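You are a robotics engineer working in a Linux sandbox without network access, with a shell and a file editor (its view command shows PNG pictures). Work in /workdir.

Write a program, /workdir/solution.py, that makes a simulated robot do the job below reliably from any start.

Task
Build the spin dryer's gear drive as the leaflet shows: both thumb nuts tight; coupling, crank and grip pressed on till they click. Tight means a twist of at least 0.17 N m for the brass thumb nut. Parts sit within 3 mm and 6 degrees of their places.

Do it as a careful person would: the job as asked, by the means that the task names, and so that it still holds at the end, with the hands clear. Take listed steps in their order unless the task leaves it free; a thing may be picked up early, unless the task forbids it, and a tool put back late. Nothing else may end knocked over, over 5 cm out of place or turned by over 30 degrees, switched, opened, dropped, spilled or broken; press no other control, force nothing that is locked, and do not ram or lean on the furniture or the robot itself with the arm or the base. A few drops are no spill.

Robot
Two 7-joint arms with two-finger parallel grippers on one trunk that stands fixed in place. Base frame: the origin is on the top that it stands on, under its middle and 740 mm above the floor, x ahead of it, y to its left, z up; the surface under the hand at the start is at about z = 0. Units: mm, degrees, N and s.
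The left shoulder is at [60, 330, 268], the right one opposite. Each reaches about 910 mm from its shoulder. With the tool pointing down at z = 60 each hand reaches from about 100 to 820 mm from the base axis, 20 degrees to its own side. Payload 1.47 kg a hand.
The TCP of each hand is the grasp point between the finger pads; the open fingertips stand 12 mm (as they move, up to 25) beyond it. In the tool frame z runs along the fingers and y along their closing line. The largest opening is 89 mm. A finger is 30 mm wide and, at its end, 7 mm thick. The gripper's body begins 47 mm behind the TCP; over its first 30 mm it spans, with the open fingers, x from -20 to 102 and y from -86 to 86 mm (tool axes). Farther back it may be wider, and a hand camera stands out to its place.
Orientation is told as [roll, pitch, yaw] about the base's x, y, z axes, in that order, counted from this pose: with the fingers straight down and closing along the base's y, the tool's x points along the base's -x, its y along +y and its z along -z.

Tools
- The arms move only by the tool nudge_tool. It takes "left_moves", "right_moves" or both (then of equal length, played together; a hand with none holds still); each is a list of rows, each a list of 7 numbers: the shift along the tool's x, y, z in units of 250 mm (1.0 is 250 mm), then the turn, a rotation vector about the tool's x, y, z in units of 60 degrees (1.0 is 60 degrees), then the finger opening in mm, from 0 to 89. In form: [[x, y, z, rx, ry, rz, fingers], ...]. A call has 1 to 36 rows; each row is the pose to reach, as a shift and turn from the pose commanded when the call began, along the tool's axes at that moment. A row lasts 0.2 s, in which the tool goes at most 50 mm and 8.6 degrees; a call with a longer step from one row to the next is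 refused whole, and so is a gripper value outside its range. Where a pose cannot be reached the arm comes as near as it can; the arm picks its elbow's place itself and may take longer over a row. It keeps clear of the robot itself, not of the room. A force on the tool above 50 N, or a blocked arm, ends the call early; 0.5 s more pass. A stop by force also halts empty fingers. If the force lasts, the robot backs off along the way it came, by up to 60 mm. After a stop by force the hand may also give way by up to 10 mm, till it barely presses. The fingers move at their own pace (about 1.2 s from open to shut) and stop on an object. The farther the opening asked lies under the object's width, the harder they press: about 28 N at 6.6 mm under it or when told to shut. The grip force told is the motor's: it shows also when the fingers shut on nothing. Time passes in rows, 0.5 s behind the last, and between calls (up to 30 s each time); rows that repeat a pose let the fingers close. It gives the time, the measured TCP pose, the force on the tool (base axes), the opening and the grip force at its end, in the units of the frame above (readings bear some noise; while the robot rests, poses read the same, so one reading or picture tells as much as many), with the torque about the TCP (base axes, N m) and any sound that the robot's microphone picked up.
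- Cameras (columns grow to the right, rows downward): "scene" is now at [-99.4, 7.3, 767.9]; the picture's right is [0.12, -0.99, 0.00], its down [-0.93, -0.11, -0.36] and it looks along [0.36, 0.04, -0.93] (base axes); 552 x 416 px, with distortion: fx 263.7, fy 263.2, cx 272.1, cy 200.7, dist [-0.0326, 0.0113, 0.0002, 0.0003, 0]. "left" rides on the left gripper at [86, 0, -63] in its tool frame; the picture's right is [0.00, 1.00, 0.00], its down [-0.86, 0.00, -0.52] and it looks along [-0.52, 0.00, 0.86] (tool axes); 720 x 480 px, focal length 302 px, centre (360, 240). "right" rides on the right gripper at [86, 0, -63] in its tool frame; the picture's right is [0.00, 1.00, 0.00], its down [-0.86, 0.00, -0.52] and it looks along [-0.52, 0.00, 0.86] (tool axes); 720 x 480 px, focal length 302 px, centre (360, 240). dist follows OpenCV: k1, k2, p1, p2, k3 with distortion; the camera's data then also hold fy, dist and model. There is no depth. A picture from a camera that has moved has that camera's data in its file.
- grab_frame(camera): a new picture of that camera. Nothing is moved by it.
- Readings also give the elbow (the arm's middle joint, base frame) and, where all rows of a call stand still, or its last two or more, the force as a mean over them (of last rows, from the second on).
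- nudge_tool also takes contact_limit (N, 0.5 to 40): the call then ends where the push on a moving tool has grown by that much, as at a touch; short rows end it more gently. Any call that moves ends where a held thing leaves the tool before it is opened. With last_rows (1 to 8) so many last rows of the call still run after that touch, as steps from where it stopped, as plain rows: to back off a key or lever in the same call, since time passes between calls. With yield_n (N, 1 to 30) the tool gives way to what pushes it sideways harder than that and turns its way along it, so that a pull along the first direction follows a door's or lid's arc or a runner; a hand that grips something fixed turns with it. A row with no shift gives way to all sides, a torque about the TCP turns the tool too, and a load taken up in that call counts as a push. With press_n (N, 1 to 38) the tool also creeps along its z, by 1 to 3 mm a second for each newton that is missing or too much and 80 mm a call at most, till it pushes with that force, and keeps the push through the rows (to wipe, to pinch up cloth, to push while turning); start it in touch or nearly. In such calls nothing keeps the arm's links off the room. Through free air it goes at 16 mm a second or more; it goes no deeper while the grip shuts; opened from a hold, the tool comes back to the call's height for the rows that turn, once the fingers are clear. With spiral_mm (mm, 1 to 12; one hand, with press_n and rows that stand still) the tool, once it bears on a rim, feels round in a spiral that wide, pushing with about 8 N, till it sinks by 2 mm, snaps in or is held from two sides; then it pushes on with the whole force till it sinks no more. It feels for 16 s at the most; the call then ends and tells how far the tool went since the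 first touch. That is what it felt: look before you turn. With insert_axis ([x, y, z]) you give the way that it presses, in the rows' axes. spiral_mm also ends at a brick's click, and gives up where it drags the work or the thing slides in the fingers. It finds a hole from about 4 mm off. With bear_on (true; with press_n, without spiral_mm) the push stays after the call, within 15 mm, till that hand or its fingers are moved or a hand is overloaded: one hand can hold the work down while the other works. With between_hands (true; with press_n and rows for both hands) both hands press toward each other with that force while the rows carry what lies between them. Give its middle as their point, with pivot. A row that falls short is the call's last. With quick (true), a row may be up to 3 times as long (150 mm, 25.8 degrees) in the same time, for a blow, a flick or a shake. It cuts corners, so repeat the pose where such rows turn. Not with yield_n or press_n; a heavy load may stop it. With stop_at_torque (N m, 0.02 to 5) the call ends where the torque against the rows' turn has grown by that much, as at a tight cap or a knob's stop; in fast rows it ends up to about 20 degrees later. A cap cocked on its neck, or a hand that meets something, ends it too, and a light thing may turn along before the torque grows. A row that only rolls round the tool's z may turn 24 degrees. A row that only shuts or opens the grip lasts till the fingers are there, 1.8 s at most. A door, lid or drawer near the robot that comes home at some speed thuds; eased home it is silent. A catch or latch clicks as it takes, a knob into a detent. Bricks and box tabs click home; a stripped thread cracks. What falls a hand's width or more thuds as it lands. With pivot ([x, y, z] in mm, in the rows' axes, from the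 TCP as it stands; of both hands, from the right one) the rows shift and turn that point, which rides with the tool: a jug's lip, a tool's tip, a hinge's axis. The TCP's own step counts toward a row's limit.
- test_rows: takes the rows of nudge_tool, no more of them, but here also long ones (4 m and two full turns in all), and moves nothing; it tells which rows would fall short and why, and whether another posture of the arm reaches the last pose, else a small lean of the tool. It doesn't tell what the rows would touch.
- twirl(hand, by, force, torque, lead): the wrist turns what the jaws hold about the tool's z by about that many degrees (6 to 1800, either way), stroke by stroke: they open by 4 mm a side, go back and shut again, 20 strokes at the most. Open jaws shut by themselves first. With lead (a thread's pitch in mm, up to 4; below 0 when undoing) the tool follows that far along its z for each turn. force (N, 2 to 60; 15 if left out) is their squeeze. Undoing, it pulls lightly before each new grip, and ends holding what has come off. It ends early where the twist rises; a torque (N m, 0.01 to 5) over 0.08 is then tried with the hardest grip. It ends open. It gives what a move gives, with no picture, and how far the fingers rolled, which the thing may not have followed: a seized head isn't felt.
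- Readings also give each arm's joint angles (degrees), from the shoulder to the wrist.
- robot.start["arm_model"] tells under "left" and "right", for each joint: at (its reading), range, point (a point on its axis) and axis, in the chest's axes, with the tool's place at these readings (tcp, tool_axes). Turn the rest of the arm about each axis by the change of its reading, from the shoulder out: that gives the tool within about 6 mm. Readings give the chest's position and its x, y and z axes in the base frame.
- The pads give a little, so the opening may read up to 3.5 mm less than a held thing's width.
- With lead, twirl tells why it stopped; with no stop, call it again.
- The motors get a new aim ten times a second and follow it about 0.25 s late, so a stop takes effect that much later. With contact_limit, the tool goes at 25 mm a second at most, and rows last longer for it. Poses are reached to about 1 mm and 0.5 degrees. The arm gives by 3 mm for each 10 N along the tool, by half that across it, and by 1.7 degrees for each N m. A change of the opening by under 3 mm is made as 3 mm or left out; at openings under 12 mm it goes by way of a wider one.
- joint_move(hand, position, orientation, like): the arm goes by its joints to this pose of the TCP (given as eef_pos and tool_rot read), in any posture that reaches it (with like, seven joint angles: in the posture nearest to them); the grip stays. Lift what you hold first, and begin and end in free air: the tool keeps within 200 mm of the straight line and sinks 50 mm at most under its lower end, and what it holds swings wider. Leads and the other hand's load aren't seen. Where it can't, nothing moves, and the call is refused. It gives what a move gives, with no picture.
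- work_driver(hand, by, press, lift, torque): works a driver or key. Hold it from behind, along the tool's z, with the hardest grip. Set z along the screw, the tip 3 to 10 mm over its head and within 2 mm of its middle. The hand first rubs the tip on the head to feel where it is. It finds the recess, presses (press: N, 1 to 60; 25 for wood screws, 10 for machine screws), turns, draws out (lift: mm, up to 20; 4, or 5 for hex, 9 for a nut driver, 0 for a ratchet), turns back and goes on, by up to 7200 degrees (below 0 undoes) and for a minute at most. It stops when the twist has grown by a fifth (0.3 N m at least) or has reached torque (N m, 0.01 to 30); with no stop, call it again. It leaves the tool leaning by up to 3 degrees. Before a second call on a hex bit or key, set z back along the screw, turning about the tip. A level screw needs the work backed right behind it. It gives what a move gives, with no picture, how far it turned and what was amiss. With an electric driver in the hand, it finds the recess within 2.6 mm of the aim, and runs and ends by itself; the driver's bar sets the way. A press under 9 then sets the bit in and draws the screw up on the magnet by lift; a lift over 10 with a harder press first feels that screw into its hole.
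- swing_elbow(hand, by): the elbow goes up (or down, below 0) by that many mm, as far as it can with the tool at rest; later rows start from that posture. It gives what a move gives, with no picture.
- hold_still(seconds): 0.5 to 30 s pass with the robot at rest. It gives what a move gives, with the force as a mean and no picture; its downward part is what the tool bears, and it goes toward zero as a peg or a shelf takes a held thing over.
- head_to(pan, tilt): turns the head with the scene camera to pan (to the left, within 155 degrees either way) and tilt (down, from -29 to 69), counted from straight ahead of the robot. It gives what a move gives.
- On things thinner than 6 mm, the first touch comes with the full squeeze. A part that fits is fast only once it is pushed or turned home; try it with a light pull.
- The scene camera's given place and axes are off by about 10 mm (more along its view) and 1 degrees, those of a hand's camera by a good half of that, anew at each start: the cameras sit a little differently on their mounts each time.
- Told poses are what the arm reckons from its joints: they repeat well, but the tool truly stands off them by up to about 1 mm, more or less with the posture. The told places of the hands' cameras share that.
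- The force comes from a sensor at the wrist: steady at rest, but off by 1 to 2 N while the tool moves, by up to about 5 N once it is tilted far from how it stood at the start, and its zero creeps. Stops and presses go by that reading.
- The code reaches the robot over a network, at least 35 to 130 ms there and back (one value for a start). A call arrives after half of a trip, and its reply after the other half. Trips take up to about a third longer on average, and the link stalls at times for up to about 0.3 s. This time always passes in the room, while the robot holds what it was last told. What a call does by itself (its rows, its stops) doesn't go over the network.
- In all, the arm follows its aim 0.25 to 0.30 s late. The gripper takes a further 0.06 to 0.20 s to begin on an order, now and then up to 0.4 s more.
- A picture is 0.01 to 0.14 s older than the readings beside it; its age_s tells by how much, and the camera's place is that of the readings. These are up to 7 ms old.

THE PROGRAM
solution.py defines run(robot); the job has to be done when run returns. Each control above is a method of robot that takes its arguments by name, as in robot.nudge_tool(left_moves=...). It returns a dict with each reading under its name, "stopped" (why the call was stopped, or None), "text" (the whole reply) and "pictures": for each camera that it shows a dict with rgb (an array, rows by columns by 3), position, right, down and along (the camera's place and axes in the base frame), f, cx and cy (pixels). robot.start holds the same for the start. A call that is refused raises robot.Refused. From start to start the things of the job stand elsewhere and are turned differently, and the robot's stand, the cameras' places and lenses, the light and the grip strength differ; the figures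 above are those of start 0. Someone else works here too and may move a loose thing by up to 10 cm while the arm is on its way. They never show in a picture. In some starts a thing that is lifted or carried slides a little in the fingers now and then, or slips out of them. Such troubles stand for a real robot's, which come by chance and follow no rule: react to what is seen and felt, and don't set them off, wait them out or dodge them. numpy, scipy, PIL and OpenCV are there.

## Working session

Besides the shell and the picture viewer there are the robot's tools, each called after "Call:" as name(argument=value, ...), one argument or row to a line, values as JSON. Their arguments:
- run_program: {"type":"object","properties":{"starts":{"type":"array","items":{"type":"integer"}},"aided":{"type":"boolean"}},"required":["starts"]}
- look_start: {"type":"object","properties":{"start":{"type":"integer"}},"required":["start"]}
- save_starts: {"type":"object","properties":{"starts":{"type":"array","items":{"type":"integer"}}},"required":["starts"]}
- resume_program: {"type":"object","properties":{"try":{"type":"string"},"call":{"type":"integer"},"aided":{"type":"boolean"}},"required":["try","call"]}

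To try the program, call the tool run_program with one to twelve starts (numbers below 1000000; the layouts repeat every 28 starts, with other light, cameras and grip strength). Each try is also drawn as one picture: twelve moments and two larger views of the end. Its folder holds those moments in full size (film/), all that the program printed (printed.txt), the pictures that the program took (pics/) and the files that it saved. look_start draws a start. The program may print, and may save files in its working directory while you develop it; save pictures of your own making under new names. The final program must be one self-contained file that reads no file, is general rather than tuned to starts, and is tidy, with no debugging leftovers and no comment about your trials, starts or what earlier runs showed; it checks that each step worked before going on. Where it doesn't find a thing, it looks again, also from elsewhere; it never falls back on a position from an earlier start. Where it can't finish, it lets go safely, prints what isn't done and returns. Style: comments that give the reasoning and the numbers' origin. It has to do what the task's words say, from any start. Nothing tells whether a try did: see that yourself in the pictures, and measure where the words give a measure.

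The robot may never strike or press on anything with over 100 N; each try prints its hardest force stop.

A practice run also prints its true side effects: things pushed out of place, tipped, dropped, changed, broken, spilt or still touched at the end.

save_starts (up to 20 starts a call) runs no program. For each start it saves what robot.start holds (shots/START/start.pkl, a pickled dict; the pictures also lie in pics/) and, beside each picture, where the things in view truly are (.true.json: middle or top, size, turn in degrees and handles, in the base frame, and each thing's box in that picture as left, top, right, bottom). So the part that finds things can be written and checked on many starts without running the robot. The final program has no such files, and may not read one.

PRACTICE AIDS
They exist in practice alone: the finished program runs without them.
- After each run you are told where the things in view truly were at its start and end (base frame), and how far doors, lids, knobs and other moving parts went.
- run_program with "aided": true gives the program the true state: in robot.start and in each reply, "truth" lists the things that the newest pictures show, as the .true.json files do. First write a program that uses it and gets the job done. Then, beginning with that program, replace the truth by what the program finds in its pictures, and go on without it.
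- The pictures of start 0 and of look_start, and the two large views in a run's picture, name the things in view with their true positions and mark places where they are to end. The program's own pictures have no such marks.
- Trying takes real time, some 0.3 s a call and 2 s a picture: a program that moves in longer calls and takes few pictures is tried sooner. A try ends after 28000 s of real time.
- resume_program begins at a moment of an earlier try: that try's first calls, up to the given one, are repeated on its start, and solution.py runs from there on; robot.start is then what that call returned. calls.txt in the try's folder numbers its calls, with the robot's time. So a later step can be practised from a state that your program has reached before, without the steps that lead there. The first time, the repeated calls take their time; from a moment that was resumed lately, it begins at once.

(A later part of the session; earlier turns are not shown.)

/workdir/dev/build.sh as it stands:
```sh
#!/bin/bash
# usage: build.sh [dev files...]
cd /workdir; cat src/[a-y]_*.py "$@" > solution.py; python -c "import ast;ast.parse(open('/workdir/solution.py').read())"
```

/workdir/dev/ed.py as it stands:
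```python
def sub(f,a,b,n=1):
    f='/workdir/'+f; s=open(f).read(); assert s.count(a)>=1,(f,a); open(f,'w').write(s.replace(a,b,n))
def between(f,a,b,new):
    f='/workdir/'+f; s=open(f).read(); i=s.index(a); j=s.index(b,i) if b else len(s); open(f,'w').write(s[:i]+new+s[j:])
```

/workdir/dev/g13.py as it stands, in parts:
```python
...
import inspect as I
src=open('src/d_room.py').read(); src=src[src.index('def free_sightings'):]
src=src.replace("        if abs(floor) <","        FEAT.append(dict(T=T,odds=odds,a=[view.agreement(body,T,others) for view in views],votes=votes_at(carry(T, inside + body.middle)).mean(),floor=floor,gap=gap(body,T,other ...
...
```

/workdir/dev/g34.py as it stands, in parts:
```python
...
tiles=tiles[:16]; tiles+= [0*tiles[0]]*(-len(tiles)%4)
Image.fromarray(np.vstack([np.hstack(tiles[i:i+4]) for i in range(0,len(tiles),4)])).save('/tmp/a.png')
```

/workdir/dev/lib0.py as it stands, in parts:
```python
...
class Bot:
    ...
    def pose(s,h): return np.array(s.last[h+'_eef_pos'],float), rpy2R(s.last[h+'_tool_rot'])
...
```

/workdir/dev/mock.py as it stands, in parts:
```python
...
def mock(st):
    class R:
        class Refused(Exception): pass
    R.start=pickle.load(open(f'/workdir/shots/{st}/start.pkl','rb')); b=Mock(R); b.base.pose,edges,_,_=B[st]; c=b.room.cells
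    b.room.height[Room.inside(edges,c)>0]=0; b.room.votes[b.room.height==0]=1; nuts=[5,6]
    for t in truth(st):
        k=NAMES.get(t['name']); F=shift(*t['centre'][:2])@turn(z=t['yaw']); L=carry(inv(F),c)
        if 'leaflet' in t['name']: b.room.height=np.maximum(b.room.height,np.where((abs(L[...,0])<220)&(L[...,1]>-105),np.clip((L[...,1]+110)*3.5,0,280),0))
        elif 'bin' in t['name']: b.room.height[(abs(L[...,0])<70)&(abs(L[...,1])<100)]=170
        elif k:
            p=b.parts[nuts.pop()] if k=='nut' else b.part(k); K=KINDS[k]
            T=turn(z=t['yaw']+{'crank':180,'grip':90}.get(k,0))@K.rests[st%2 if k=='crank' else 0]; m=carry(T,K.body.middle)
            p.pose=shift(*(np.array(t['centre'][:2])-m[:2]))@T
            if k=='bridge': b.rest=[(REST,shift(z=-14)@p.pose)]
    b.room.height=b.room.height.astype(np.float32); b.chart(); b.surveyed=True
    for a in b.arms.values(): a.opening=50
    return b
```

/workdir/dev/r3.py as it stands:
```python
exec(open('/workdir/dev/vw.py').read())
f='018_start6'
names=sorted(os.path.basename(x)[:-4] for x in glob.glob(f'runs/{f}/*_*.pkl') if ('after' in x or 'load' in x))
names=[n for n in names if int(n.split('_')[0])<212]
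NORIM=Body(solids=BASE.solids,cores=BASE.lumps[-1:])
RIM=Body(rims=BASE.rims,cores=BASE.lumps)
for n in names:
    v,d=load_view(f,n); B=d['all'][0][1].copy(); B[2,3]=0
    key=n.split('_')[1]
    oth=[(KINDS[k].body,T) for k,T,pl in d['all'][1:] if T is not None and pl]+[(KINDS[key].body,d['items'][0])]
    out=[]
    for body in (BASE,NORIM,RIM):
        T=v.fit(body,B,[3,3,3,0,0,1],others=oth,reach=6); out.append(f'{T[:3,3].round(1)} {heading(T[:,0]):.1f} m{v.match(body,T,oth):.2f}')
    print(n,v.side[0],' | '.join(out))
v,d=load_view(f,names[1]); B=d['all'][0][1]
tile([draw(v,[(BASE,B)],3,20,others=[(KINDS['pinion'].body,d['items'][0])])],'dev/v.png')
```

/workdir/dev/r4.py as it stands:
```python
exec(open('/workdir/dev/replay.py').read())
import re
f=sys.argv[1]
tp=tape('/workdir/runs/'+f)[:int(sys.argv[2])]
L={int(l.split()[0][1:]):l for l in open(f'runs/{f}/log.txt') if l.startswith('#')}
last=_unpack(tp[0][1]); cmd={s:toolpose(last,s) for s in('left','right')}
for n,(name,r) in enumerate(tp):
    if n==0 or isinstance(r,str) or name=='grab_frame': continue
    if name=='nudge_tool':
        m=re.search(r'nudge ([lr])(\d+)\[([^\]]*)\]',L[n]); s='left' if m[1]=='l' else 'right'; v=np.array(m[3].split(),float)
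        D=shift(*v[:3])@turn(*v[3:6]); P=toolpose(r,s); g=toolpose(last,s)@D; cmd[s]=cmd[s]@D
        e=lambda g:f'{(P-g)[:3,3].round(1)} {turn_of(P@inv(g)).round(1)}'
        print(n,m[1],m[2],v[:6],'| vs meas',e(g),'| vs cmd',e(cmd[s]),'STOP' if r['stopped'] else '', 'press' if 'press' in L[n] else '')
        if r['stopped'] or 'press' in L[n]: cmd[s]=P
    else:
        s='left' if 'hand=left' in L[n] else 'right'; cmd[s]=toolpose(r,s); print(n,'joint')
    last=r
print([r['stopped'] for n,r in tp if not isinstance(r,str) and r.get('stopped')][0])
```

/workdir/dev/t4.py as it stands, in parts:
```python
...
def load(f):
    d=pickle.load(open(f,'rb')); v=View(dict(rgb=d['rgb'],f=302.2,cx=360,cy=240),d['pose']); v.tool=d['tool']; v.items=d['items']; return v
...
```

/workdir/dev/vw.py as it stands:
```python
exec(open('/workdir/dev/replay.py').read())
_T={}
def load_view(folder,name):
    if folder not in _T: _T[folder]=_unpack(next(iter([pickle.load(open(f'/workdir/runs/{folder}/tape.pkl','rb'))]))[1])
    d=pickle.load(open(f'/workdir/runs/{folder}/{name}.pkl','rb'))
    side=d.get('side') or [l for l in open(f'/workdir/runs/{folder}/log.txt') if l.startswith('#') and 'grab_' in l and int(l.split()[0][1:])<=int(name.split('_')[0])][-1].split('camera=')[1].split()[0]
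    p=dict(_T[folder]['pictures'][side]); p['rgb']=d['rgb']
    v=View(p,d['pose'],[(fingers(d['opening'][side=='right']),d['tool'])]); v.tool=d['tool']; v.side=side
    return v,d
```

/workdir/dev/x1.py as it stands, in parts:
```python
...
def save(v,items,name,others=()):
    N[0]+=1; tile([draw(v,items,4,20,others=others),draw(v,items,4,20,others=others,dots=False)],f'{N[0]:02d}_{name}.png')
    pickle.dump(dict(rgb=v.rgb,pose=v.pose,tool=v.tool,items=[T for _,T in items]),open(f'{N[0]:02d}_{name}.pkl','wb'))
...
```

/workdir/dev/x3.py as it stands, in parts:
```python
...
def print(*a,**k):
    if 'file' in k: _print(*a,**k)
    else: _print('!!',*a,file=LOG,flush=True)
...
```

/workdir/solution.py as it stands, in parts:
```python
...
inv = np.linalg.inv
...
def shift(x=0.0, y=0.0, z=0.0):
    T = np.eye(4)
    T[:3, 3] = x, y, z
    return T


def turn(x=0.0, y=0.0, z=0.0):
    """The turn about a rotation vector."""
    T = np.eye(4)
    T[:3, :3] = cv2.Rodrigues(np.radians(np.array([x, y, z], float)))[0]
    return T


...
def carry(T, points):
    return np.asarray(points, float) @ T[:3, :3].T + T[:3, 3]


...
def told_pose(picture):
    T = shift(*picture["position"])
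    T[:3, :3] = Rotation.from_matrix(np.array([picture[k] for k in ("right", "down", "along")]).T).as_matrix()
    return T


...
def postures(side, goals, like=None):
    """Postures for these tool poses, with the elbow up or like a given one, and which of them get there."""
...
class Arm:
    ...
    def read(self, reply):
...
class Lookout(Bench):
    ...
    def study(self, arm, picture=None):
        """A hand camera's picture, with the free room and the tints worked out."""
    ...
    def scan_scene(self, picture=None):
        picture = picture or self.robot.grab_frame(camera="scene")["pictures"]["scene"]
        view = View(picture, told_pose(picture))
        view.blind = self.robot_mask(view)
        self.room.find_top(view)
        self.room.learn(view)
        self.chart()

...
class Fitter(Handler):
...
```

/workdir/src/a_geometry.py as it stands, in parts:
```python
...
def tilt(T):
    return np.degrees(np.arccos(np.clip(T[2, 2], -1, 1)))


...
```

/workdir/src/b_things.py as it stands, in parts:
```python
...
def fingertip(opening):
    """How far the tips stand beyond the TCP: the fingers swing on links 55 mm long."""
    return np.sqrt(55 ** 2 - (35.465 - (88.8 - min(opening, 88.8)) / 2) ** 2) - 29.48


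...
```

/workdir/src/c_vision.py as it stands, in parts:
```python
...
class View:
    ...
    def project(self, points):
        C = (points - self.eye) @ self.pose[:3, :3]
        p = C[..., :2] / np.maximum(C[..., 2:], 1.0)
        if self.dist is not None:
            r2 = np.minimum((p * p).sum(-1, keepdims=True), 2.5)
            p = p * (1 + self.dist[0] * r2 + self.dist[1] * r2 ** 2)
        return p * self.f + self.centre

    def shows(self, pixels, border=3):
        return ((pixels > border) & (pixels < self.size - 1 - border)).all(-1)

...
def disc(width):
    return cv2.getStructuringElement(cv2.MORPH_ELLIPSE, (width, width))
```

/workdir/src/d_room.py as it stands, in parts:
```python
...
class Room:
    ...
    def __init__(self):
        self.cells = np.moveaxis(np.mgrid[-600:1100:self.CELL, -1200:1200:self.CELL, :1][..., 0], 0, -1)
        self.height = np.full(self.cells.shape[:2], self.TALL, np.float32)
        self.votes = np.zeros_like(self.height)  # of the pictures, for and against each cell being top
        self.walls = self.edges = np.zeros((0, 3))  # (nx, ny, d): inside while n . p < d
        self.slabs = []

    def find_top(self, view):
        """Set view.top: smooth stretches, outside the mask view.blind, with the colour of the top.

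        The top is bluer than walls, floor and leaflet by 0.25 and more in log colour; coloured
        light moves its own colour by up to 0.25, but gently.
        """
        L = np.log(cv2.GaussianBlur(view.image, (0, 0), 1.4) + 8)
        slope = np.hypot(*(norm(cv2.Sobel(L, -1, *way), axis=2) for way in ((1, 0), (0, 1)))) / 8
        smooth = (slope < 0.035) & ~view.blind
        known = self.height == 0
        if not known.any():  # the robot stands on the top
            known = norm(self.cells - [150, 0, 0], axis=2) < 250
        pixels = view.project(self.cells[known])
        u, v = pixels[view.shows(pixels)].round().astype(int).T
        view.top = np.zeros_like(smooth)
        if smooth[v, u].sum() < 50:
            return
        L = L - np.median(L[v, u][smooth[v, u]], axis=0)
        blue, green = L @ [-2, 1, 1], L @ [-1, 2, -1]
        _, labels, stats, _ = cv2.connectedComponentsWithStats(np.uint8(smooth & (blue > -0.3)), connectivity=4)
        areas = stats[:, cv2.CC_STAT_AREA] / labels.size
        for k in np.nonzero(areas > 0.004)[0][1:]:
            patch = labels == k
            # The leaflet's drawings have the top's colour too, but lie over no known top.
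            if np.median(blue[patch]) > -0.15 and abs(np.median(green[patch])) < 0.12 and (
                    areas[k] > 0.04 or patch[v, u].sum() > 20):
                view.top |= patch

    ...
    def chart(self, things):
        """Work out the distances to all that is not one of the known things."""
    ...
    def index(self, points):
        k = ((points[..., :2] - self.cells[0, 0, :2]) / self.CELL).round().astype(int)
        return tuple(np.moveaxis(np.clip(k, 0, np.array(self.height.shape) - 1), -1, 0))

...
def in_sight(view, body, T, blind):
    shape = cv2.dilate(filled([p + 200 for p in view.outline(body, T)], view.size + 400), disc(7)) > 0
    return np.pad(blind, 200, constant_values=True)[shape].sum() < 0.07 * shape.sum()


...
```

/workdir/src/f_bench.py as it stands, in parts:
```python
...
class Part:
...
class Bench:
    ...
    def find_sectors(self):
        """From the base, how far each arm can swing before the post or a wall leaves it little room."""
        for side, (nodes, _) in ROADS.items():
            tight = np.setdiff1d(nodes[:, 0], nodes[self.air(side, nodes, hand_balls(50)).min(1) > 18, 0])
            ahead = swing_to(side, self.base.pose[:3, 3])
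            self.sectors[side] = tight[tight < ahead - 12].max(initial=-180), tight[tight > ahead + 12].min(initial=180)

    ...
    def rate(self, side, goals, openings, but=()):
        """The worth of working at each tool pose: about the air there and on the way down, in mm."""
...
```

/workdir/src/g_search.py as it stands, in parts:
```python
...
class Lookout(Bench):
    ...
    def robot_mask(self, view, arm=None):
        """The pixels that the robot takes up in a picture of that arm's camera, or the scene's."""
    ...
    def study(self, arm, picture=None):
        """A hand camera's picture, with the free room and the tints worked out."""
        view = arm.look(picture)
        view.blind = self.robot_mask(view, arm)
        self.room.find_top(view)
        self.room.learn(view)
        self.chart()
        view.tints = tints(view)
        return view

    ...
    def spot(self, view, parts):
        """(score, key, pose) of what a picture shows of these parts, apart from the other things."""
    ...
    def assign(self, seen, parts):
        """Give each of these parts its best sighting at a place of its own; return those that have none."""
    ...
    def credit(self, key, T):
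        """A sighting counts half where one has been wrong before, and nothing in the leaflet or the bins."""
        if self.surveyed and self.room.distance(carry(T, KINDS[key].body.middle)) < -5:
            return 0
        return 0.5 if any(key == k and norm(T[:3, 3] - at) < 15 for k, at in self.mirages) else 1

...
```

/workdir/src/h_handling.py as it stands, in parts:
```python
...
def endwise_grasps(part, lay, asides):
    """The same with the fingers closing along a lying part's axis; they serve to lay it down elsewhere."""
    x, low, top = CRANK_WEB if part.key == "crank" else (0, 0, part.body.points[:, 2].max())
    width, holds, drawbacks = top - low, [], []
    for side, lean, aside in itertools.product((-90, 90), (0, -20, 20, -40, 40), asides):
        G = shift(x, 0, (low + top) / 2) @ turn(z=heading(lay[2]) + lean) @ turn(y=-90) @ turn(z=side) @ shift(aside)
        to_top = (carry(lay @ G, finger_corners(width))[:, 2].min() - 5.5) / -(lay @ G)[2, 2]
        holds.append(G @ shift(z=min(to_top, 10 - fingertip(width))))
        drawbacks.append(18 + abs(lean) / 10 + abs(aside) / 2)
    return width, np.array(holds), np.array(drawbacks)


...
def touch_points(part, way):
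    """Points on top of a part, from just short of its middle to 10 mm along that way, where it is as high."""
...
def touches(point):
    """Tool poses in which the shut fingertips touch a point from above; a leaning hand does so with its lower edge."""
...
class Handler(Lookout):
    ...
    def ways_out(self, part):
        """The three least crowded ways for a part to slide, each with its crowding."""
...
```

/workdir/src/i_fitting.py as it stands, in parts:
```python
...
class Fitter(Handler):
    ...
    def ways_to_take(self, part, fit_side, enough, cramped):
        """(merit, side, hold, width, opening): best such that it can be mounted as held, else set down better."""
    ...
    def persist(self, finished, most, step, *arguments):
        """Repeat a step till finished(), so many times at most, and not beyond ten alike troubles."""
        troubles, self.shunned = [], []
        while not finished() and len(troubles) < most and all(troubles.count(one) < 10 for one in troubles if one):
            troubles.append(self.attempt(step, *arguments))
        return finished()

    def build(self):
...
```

View /workdir/runs/063_start271/film.png

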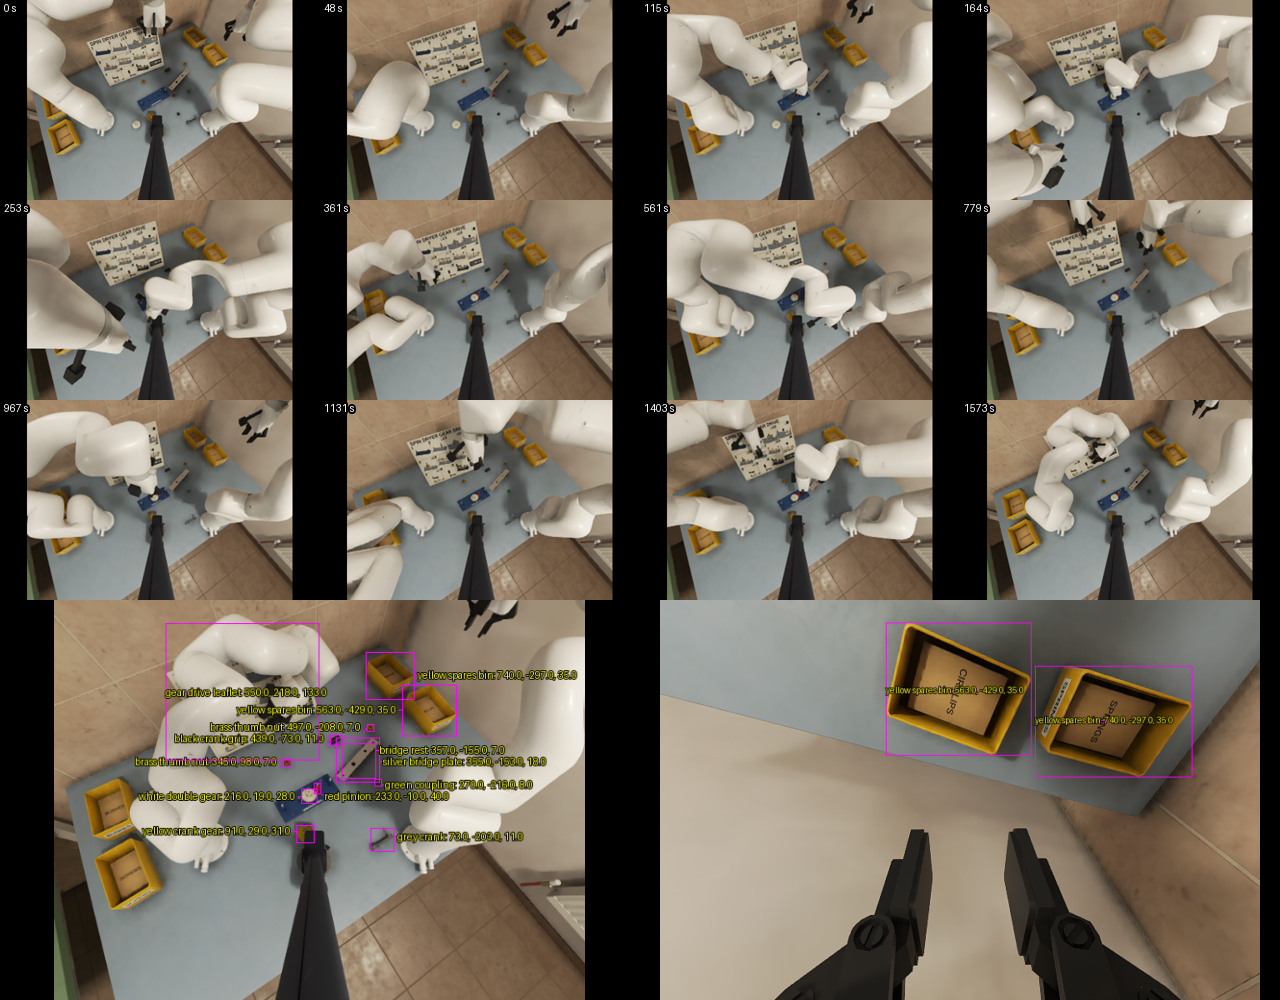

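Call:
save_starts(
  starts=[271,269],
)

```text
shots/271: start.pkl, pics/000_scene.true.json, pics/000_right.true.json, pics/000_left.true.json
shots/269: start.pkl, pics/000_scene.true.json, pics/000_right.true.json, pics/000_left.true.json
```

```bash
cd /workdir; cat > /tmp/r1.py <<'E'
import sys,glob,json,pickle
from PIL import Image
exec(open('/workdir/solution.py').read())
f,st=sys.argv[1],sys.argv[2]
def pic(p): return {**json.load(open(p[:-3]+'json')),'rgb':np.array(Image.open(p).convert('RGB'))}
ps=sorted(glob.glob(f'/workdir/runs/{f}/pics/*.png'),key=lambda p:int(p.split('/')[-1].split('_')[0]))
print(len(ps),[p.split('/')[-1] for p in ps[:16]]); print(json.load(open(ps[5][:-3]+'json')))
E
python3 /tmp/r1.py 063_start271 271
```

```text
186 ['000_scene.png', '000_left.png', '000_right.png', '005_left.png', '007_left.png', '011_left.png', '012_scene.png', '016_left.png', '019_right.png', '022_left.png', '026_right.png', '033_left.png', '037_left.png', '040_left.png', '043_left.png', '054_left.png']
{'position': [191.3, 25.3, 393.2], 'right': [-0.3447, -0.9387, 0.002], 'down': [-0.8008, 0.2952, 0.5212], 'along': [-0.4898, 0.178, -0.8535], 'f': 302.2, 'cx': 360.0, 'cy': 240.0, 'age_s': 0.02}
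```

```bash
cd /workdir; cat > /tmp/r2.py <<'E'
import sys,glob,json,pickle,time
from PIL import Image
exec(open(sys.argv[3] if len(sys.argv)>3 else '/workdir/solution.py').read())
f,st=sys.argv[1],sys.argv[2]
def pic(p): return {**json.load(open(p[:-3]+'json')),'rgb':np.array(Image.open(p).convert('RGB'))}
ps=sorted(glob.glob(f'/workdir/runs/{f}/pics/*.png'),key=lambda p:int(p.split('/')[-1].split('_')[0]))
class R:
    class Refused(Exception): pass
    start=pickle.load(open(f'/workdir/shots/{st}/start.pkl','rb'))
R.start['pictures']={p.split('_')[-1][:-4]:pic(p) for p in ps[:3]}
b=Fitter(R); b.scan_scene(R.start['pictures']['scene']); [b.study(a,R.start['pictures'][s]) for s,a in b.arms.items()]
lf=[t for t in json.load(open(f'/workdir/shots/{st}/pics/000_scene.true.json'))['things'] if 'leaflet' in t['name']][0]
L=carry(inv(shift(*lf['centre'][:2])@turn(z=lf['yaw'])),b.room.cells); inl=(abs(L[...,0])<210)&(abs(L[...,1])<96)
maps=[];last=None
def snap(name):
    eff=np.zeros_like(b.room.height)
    for z,plan in b.room.slabs: eff[plan<0]=z
    im=np.dstack([eff*.9,eff*.9,b.room.height*.9]).astype(np.uint8); im[cv2.Canny(np.uint8(inl)*255,50,100)>0]=(255,0,0)
    im=np.ascontiguousarray(im[100:300,110:370][::-1,::-1]); cv2.putText(im,name,(3,195),0,.5,(0,255,0)); maps.append(im)
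for p in ps[3:]:
    n,side=p.split('/')[-1][:-4].split('_'); P=pic(p)
    if side=='scene': b.scan_scene(P); continue
    a=b.arms[side]; a.pose=told_pose(P)@inv(a.told_camera); a.joints=postures(side,a.pose)[0][0]; a.opening=50
    if not b.surveyed and abs(a.pose[2,3]-150)<2: b.surveyed=True; snap(n)
    if a.pose[2,2]<-.999 and min(abs(a.pose[2,3]-z) for z in (170,240,330))<1.5:
        b.study(a,P); v=b.room.height[inl].mean()
        if last is None or last-v>3: print(n,side,a.pose[:3,3].round(),'mean height %.0f'%v); snap(n) if b.surveyed else 0
        last=v
    elif int(n)>600: print('   ',n,side,a.pose[:3,3].round())
snap('end'); maps=maps[:11]+maps[-1:] if len(maps)>12 else maps+[maps[0]*0]*(-len(maps)%4)
Image.fromarray(np.vstack([np.hstack(maps[k:k+4]) for k in range(0,len(maps),4)])).save('/tmp/a.png')
E
time python3 /tmp/r2.py 063_start271 271
```

```text
005 left [259. -17. 330.] mean height 275
016 left [436. 193. 330.] mean height 253
185 right [-31. 183. 330.] mean height 190
468 left [550. -81. 330.] mean height 85
492 right [ 340. -330.  330.] mean height 80
574 right [260.  17. 330.] mean height 63
588 left [460. 180. 170.] mean height 42
593 left [427. 222. 240.] mean height 26
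    607 left [ 90. -74. 123.]
    625 left [  52. -184.  137.]
    647 right [  55. -175.  136.]
    661 left [118.  -8. 123.]
686 left [460. 230. 170.] mean height 17
    735 left [424. 216. 105.]
    739 left [411. 222. 105.]
    758 right [419. 227. 109.]
real	0m26.147s
user	0m44.977s
sys	0m0.919s
```

View /tmp/a.png

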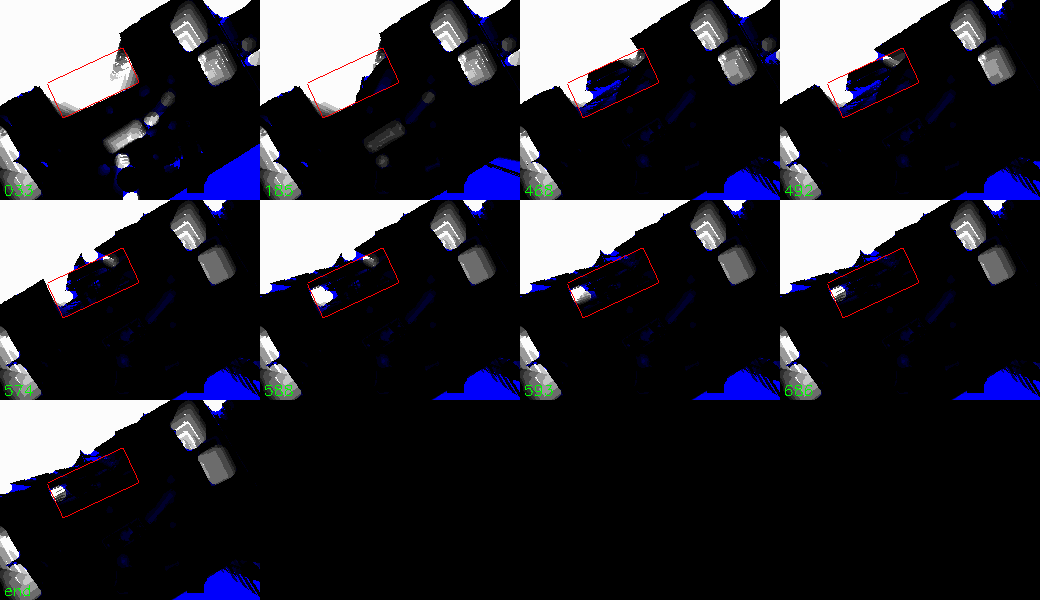

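```bash
cd /workdir; python3 - <<'E'
s=open('/tmp/r2.py').read()
s=s.replace("exec(open(sys.argv[3] if len(sys.argv)>3 else '/workdir/solution.py').read())","exec(open('/workdir/solution.py').read().replace('        L = L - np.median(L[v, u][smooth[v, u]], axis=0)','        view.ref=np.median(L[v, u][smooth[v, u]], axis=0); view.n=smooth[v,u].sum(); L = L - view.ref'))\nims=[];refs={'left':[],'right':[]}")
s=s.replace("        b.study(a,P); v=","""        w=b.study(a,P)
        if hasattr(w,'ref'): refs[side].append('%s:%.2f'%(n,w.ref@[-2,1,1]))
        if n in('185','468','492','574'):
            im=P['rgb'].copy(); im[w.top,1]=255; im[w.blind,0]=255; ims.append(cv2.resize(np.vstack([P['rgb'],im]),(330,440)))
        v=""")
s+="\nImage.fromarray(np.hstack(ims)).save('/tmp/a.png')\nfor k in refs: print(k,' '.join(refs[k]))\n"
open('/tmp/r3.py','w').write(s)
E
python3 /tmp/r3.py 063_start271 271 | tail -2
```

```text
left 005:-0.01 007:-0.05 011:-0.02 016:-0.03 022:-0.02 122:0.00 124:0.02 126:0.01 142:-0.02 145:-0.03 147:-0.02 149:-0.03 151:-0.02 154:-0.01 156:-0.10 159:-0.02 161:-0.02 164:-0.01 166:-0.01 168:-0.04 170:-0.02 171:-0.02 174:-0.02 176:-0.01 178:-0.04 200:-0.11 206:0.01 211:-0.04 214:-0.13 216:-0.03 223:-0.00 247:-0.12 253:0.01 256:-0.03 258:0.00 260:-0.03 263:-0.03 267:-0.01 283:-0.05 287:-0.04 299:-0.04 304:-0.04 316:-0.04 320:-0.03 346:-0.01 349:-0.03 379:-0.03 381:0.01 383:-0.02 402:0.01 426:-0.05 442:-0.07 445:-0.03 447:-0.08 449:0.00 451:-0.01 453:-0.05 455:-0.01 457:-0.04 459:0.00 461:-0.02 464:-0.01 466:-0.10 468:-0.19 474:0.01 484:-0.03 490:-0.02 499:0.01 518:-0.03 521:-0.02 525:-0.03 527:-0.10 529:-0.01 531:-0.05 534:-0.07 536:-0.02 538:-0.01 540:-0.08 542:-0.01 545:-0.01 547:-0.04 549:-0.00 551:-0.05 552:-0.05 554:-0.07 556:-0.05 558:-0.10 565:0.01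 588:-0.03 590:-0.05 593:-0.14 599:-0.02 602:-0.03 615:-0.07 617:-0.02 620:-0.07 634:-0.05 637:-0.08 684:-0.05 686:-0.04 688:-0.02 691:-0.02 718:-0.14
right 019:0.15 026:-0.00 132:0.18 135:0.17 137:0.16 185:0.11 191:0.18 235:0.04 238:0.11 356:-0.07 359:0.16 362:0.19 366:0.14 391:0.06 393:0.13 395:0.17 397:0.16 417:0.18 419:0.16 479:-0.02 492:0.07 561:0.07 567:-0.05 572:0.14 574:-0.08 653:0.17 655:0.12 658:0.17 669:0.18 674:0.18 676:0.16 679:-0.33 681:0.13 693:0.16 695:0.12 697:0.15 699:0.14 702:0.12 704:0.16 706:0.18 708:0.15 709:0.15 711:0.09 713:0.14 716:0.11
```

View /tmp/a.png

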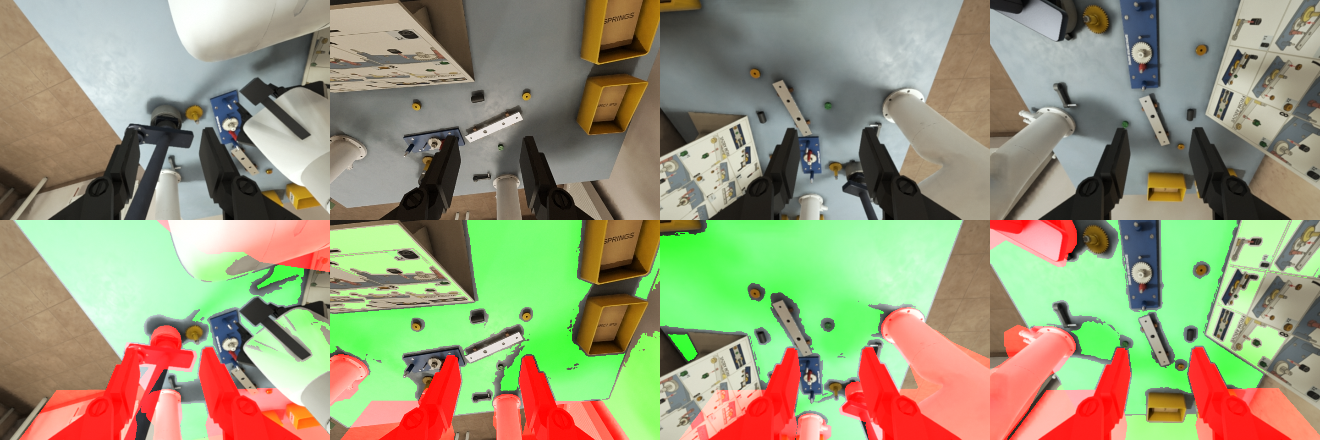

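```bash
cd /workdir; cat > /tmp/e4.py <<'E'
exec(open('dev/ed.py').read())
sub('src/d_room.py','''    def find_top(self, view):
        """Set view.top: smooth stretches, outside the mask view.blind, with the colour of the top.

        The top is bluer than walls, floor and leaflet by 0.25 and more in log colour; coloured
        light moves its own colour by up to 0.25, but gently.
        """''','''    def in_sight(self, eye, points):
        """Whether no obstacle stands between the eye and each of these points."""
        rays = points + np.linspace(0, 0.9, 30)[:, None, None] * (eye - points)
        return (self.relief[self.index(rays)] <= rays[..., 2]).all(0)

    def find_top(self, view, strict=False):
        """Set view.top: smooth stretches, outside the mask view.blind, with the colour of the top.

        The top is bluer than walls, floor and leaflet by 0.25 and more in log colour; coloured
        light moves its own colour by up to 0.25, but gently. That can make the leaflet pass for the
        top behind it, which would wipe it off the map; if strict, only top in plain sight is trusted.
        """''')
sub('src/d_room.py','''        pixels = view.project(self.cells[known])
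        u, v = pixels[view.shows(pixels)].round().astype(int).T
''','''        cells = self.cells[known][view.shows(view.project(self.cells[known]))]
        u, v = view.project(cells[self.in_sight(view.eye, cells)] if strict else cells).round().astype(int).T
''')
sub('src/d_room.py','''                    areas[k] > 0.04 or patch[v, u].sum() > 20):''','''                    (areas[k] > 0.04 and not strict) or patch[v, u].sum() > 20):''')
sub('src/d_room.py','''        self.slabs = []
        for below''','''        self.relief, self.slabs = height, []
        for below''')
sub('src/d_room.py','''inside while n . p < d
        self.slabs = []''','''inside while n . p < d
        self.relief, self.slabs = self.height, []  # the obstacles' heights, and their outlines level by level''')
sub('src/g_search.py','''        view.blind = self.robot_mask(view, arm)
        self.room.find_top(view)''','''        view.blind = self.robot_mask(view, arm)
        self.room.find_top(view, strict=self.surveyed)''')
sub('src/i_fitting.py','''        """Repeat a step till finished(), so many times at most, and not beyond ten alike troubles."""
        troubles, self.shunned = [], []
        while not finished() and len(troubles) < most and all(troubles.count(one) < 10 for one in troubles if one):
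''','''        """Repeat a step till finished(), so many times at most, and not beyond ten alike troubles."""
        troubles, self.shunned = [], []
        while not finished() and len(troubles) < most and all(troubles.count(one) < 10 for one in troubles if one):
            if self.bumps:  # the room is not as it was seen, so it isn't safe to go on
                break
''')
E
python3 /tmp/e4.py; dev/build.sh; python3 /tmp/r2.py 063_start271 271; cp /tmp/a.png /tmp/b.png; cat runs/063_start269/printed.txt | head -3 | cut -c1-60; awk '{printf "%s", ($4=="nudge_tool"?"n":($4=="joint_move"?"j":($4=="grab_frame"?"G":"?")))} NR%50==0{print "  <-" NR " " $2}' runs/063_start269/calls.txt | head -6; python3 dev/g40.py 063_start269 30 125
```

```text
005 left [259. -17. 330.] mean height 275
016 left [436. 193. 330.] mean height 253
468 left [550. -81. 330.] mean height 222
492 right [ 340. -330.  330.] mean height 217
590 left [392. 161. 170.] mean height 203
    607 left [ 90. -74. 123.]
    625 left [  52. -184.  137.]
    647 right [  55. -175.  136.]
    661 left [118.  -8. 123.]
684 left [442. 162. 170.] mean height 181
688 left [373. 180. 170.] mean height 169
691 left [407. 222. 240.] mean height 159
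    735 left [424. 216. 105.]
    739 left [411. 222. 105.]
    758 right [419. 227. 109.]
the right hand did not get there: stopped in row 5 (right ha
the right hand did not get there: stopped in row 5 (right ha
the right arm did not get there: stopped (right hand): the h
nnjjGGjGjGjjjjGjjjGjjGjjjjjGjjGnjjjjjjjjGnGnnGnnjj  <-50 118.5
jjjjjjjnGnnnnnjjjjjjjjGnGnnGnnjjjjjjjjjjjnGnnjjjjj  <-100 200.5
jjjnGnnjjjjjjjjjjnGjGjGjGnjjGnGnnnnjjjnGjGjjjjnGjG  <-150 292.9
njjGnGnnnnjjGjjjjGjjjjjjnGjGjjGjGjjjGjjjGnjjjjGnGn  <-200 398.9
nnnjjjGjGjjGjGnjjGnGnnnnjjjnGjGjjjjnGjGjGjjjGjGjGj  <-250 499.9
GnjjjGnGnnnnjGjjjjGjjjjjjnGjGnjjjGnGnnnnjGjGjGjjjj  <-300 594.8
036_right.png call 28 72.1 tcp [379. 224. 330.] z [ 0. -0. -1.] x [1. 0. 0.]
040_right.png call 31 77.8 tcp [320. 120. 240.] z [-0.  0. -1.] x [ 1.  0. -0.]
053_left.png call 41 99.5 tcp [ 180. -338.  110.] z [-0.21 -0.   -0.98] x [ 0.98 -0.   -0.21]
056_left.png call 43 105.8 tcp [ 173. -335.   32.] z [-0.2   0.   -0.98] x [ 0.98 -0.   -0.2 ]
059_left.png call 46 110.8 tcp [ 171. -335.   32.] z [-0.21 -0.   -0.98] x [ 0.98 -0.   -0.21]
075_left.png call 59 130.0 tcp [363. -37.  51.] z [-0.09  0.19 -0.98] x [ 0.41 -0.89 -0.21]
092_right.png call 73 158.1 tcp [ 355. -117.  120.] z [ 0. -0. -1.] x [-0.25 -0.97  0.  ]
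095_right.png call 75 163.5 tcp [ 357. -116.   40.] z [-0.  0. -1.] x [-0.25 -0.97 -0.  ]
099_right.png call 78 167.2 tcp [ 357. -115.   40.] z [ 0. -0. -1.] x [-0.26 -0.97  0.  ]
116_right.png call 93 189.1 tcp [ 294. -350.   88.] z [-0. -0. -1.] x [-0.62  0.78  0.  ]
```

View /tmp/b.png

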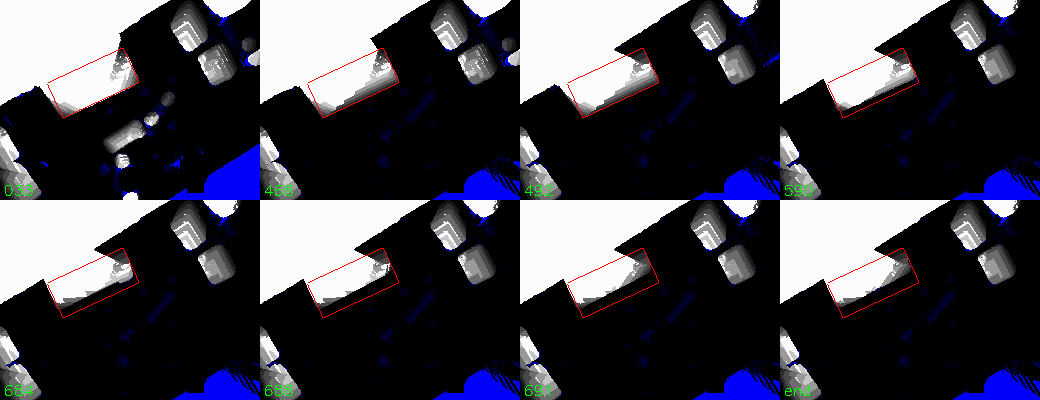

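View /tmp/a.png

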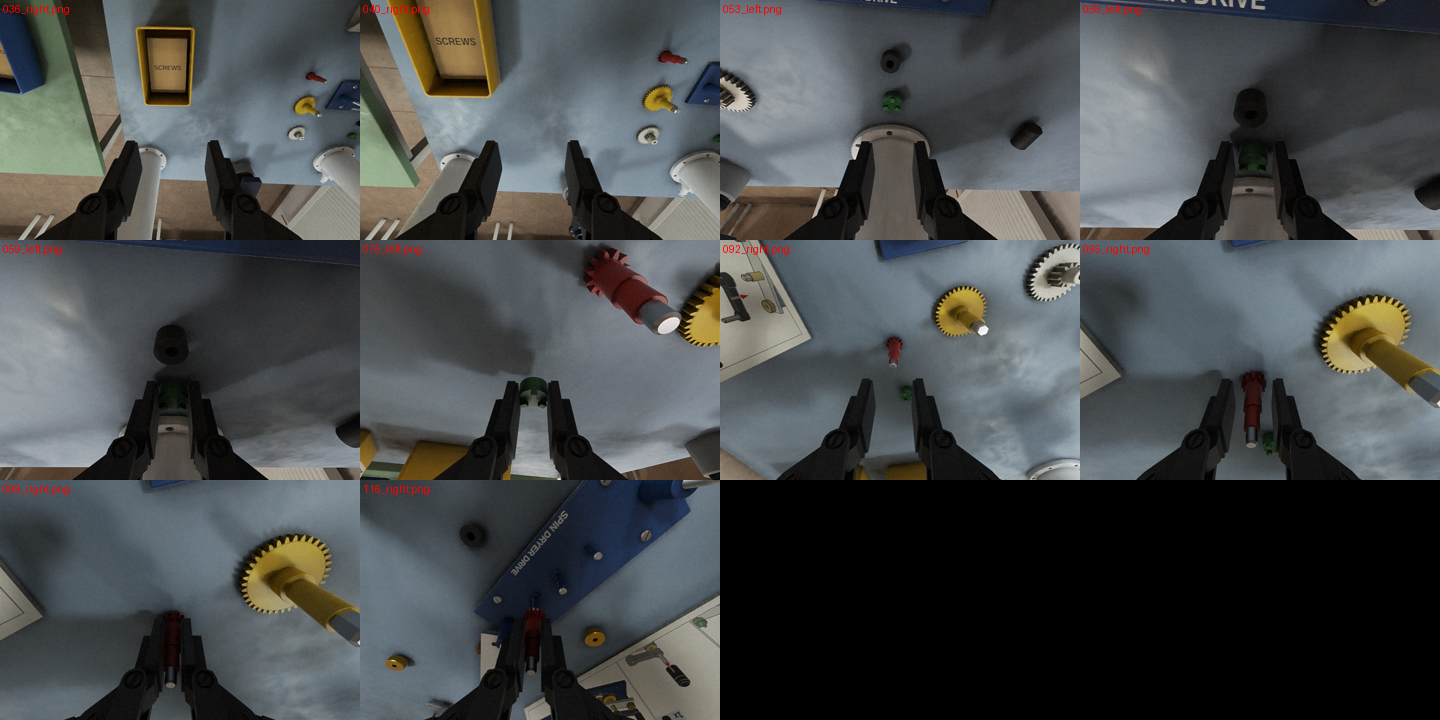

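```bash
cd /workdir; python3 - <<'E'
exec(open('dev/ed.py').read())
sub('src/d_room.py','''        self.relief, self.slabs = height, []
''','''        self.relief, self.slabs = cv2.dilate(height, disc(9)), []
''')
sub('src/d_room.py','''"""Whether no obstacle stands between the eye and each of these points."""''','''"""Whether the line from the eye to each of these points keeps well clear of the obstacles."""''')
sub('src/d_room.py','''        self.relief, self.slabs = self.height, []  # the obstacles' heights, and their outlines level by level''','''        self.relief = self.height  # the heights of the obstacles alone, widened by 20 mm
        self.slabs = []''')
E
dev/build.sh; python3 /tmp/r2.py 063_start271 271 | grep mean; python3 dev/g40.py 063_start269 140 215
```

```text
005 left [259. -17. 330.] mean height 275
016 left [436. 193. 330.] mean height 253
468 left [550. -81. 330.] mean height 222
590 left [392. 161. 170.] mean height 209
684 left [442. 162. 170.] mean height 187
688 left [373. 180. 170.] mean height 175
691 left [407. 222. 240.] mean height 164
145_right.png call 119 228.1 tcp [ 348. -322.  170.] z [ 0.  0. -1.] x [ 0.5  -0.86 -0.  ]
147_right.png call 121 230.9 tcp [ 366. -255.  170.] z [ 0. -0. -1.] x [0.86 0.5  0.  ]
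150_right.png call 123 233.6 tcp [ 299. -236.  171.] z [ 0.  0. -1.] x [-0.5   0.87  0.  ]
152_right.png call 125 239.7 tcp [ 280. -303.  170.] z [ 0. -0. -1.] x [-0.87 -0.5  -0.  ]
157_right.png call 129 252.8 tcp [ 108. -194.  108.] z [-0.   -0.65 -0.76] x [-0.22  0.74 -0.64]
159_right.png call 131 258.1 tcp [  96. -223.   32.] z [-0.04 -0.66 -0.75] x [-0.18  0.74 -0.64]
169_left.png call 140 274.3 tcp [ 278. -255.  170.] z [-0.  0. -1.] x [-0.87  0.5   0.  ]
172_left.png call 142 280.5 tcp [ 348. -235.  170.] z [-0. -0. -1.] x [ 0.5   0.87 -0.  ]
178_right.png call 148 290.1 tcp [ 365. -304.  170.] z [-0.  0. -1.] x [ 0.87 -0.5  -0.  ]
180_right.png call 150 292.9 tcp [ 298. -322.  170.] z [ 0. -0. -1.] x [-0.5  -0.87  0.  ]
185_right.png call 154 304.8 tcp [ 106. -192.  107.] z [-0.   -0.65 -0.76] x [ 0.22 -0.74  0.63]
187_right.png call 156 310.2 tcp [ 101. -220.   32.] z [ 0.03 -0.65 -0.76] x [ 0.27 -0.73  0.63]
195_left.png call 163 321.6 tcp [ 348. -234.  170.] z [-0. -0. -1.] x [ 0.5   0.87 -0.  ]
200_left.png call 168 333.1 tcp [ 271. -280.  171.] z [ 0.  0. -1.] x [-1.  0. -0.]
209_right.png call 176 345.3 tcp [ 365. -304.  170.] z [-0. -0. -1.] x [ 0.87 -0.5  -0.  ]
211_right.png call 178 350.6 tcp [ 382. -160.  170.] z [-0.  0. -1.] x [ 0.5  -0.86 -0.  ]
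215_right.png call 181 356.0 tcp [401. -93. 171.] z [ 0. -0. -1.] x [ 0.87  0.5  -0.  ]
```

View /tmp/a.png

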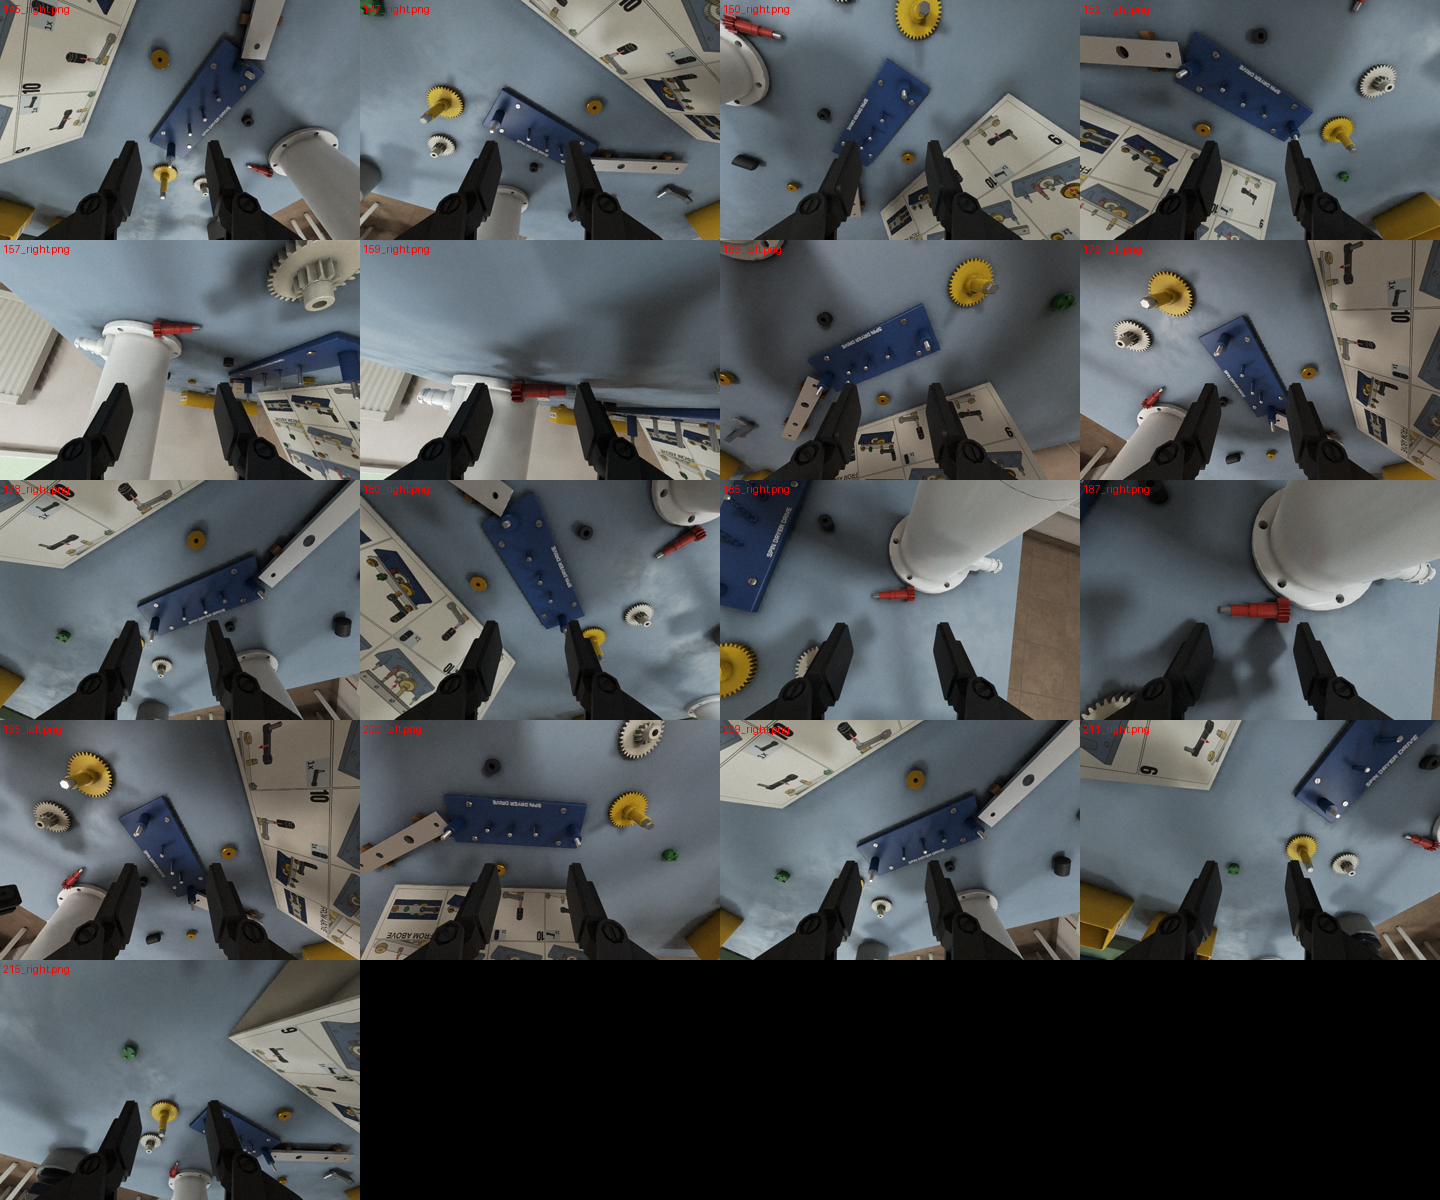

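```bash
cd /workdir; python3 - <<'E'
exec(open('dev/ed.py').read())
sub('src/h_handling.py','''        holds.append(G @ shift(z=min(to_top, 10 - fingertip(width))))
        drawbacks.append(18 + abs(lean) / 10 + abs(aside) / 2)
''','''        if to_top > -fingertip(width):  # else the top keeps the fingertips short of the axis
            holds.append(G @ shift(z=min(to_top, 10 - fingertip(width))))
            drawbacks.append(18 + abs(lean) / 10 + abs(aside) / 2)
''')
s=open('/tmp/r2.py').read()
s=s[:s.index("snap('end')")].replace("    if side=='scene'","    if int(n)>153: break\n    if side=='scene'").replace("b.study(a,P); v=","V[n]=b.study(a,P); v=").replace("maps=[]","V={};maps=[]").replace("abs(a.pose[2,3]-150)<2","int(n)>45")
s+='''
np.set_printoptions(precision=1,suppress=True,linewidth=200)
allp=[b.base]+b.parts; b.parts[0].fallen=True
left=b.assign([o for n in('145','147','150','152') for o in b.spot(V[n],allp) if b.credit(o[1],o[2])],allp); b.chart(); b.find_sectors()
for p in allp: print(p.key,None if p.pose is None else (carry(p.pose,p.body.middle),round(tilt(p.pose))))
part=b.parts[0]
for key in ('pinion','grip','spacer','nut','coupling','crank'):
    q=Part(key); lay=[T for T in q.kind.rests if 60<tilt(T)<120][0]; print(key,len(endwise_grasps(q,lay,(0,))[1]),len(endwise_grasps(q,lay,(0,-6,6,-11,11))[1]))
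for cr in (False,True):
    C=b.ways_to_take(part,'right',8,cr); print(cr,len(C))
    for m,side,G,w,o in sorted(C,key=lambda c:-c[0])[:4]: print('  ',round(m,1),side,(part.pose@G)[:3,3],(part.pose@G)[:3,2].round(2),w,carry(inv(G),part.body.middle),fingertip(w))
ways=b.ways_out(part); print(ways)
for top in touch_points(part,ways[0][0]):
    goals=touches(top); print(top,[(side,np.minimum(*(b.rate(side,shift(*end)@goals,0,[part]) for end in (0*way,way))).max().round(1)) for way,_ in ways for side in b.arms])
'''
open('/tmp/r4.py','w').write(s)
E
dev/build.sh; time python3 /tmp/r4.py 063_start269 269
```

```text
006 right [ 340. -330.  330.] mean height 269
012 right [ 458. -664.  330.] mean height 225
base (array([ 295.8, -309.6,   31.5]), 0)
pinion (array([ 109.4, -256.6,    7.5]), 98)
white (array([ 177.2, -151.8,   16. ]), 0)
spacer (array([ 213.6, -332.9,    6.4]), 0)
yellow (array([ 273.4, -135.5,   31. ]), 0)
bridge (array([ 335.3, -514.3,   17.5]), 0)
nut (array([ 387.6, -348.8,    6.5]), 0)
nut None
coupling None
crank (array([ 295.7, -683.3,   10.5]), 90)
grip (array([ 105.4, -524.1,   10.9]), 90)
pinion 2 14
grip 10 42
spacer 6 34
nut 10 42
coupling 10 42
crank 10 42
False 0
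True 0
[(array([ 3.6, 13.5,  0. ]), np.float64(0.03838817743063005)), (array([ 7. , 12.1,  0. ]), np.float64(0.03849678522292747)), (array([9.9, 9.9, 0. ]), np.float64(0.03975133891578375))]
[ 101.1 -260.7   13.7] [('left', np.float64(-10.5)), ('right', np.float64(-10.5)), ('left', np.float64(-10.5)), ('right', np.float64(-10.5)), ('left', np.float64(-10.5)), ('right', np.float64(-10.5))]
[ 101.9 -257.8   14.7] [('left', np.float64(-4.5)), ('right', np.float64(-4.5)), ('left', np.float64(-4.5)), ('right', np.float64(-4.5)), ('left', np.float64(-4.5)), ('right', np.float64(-4.5))]
real	0m16.497s
user	0m25.122s
sys	0m0.276s
```

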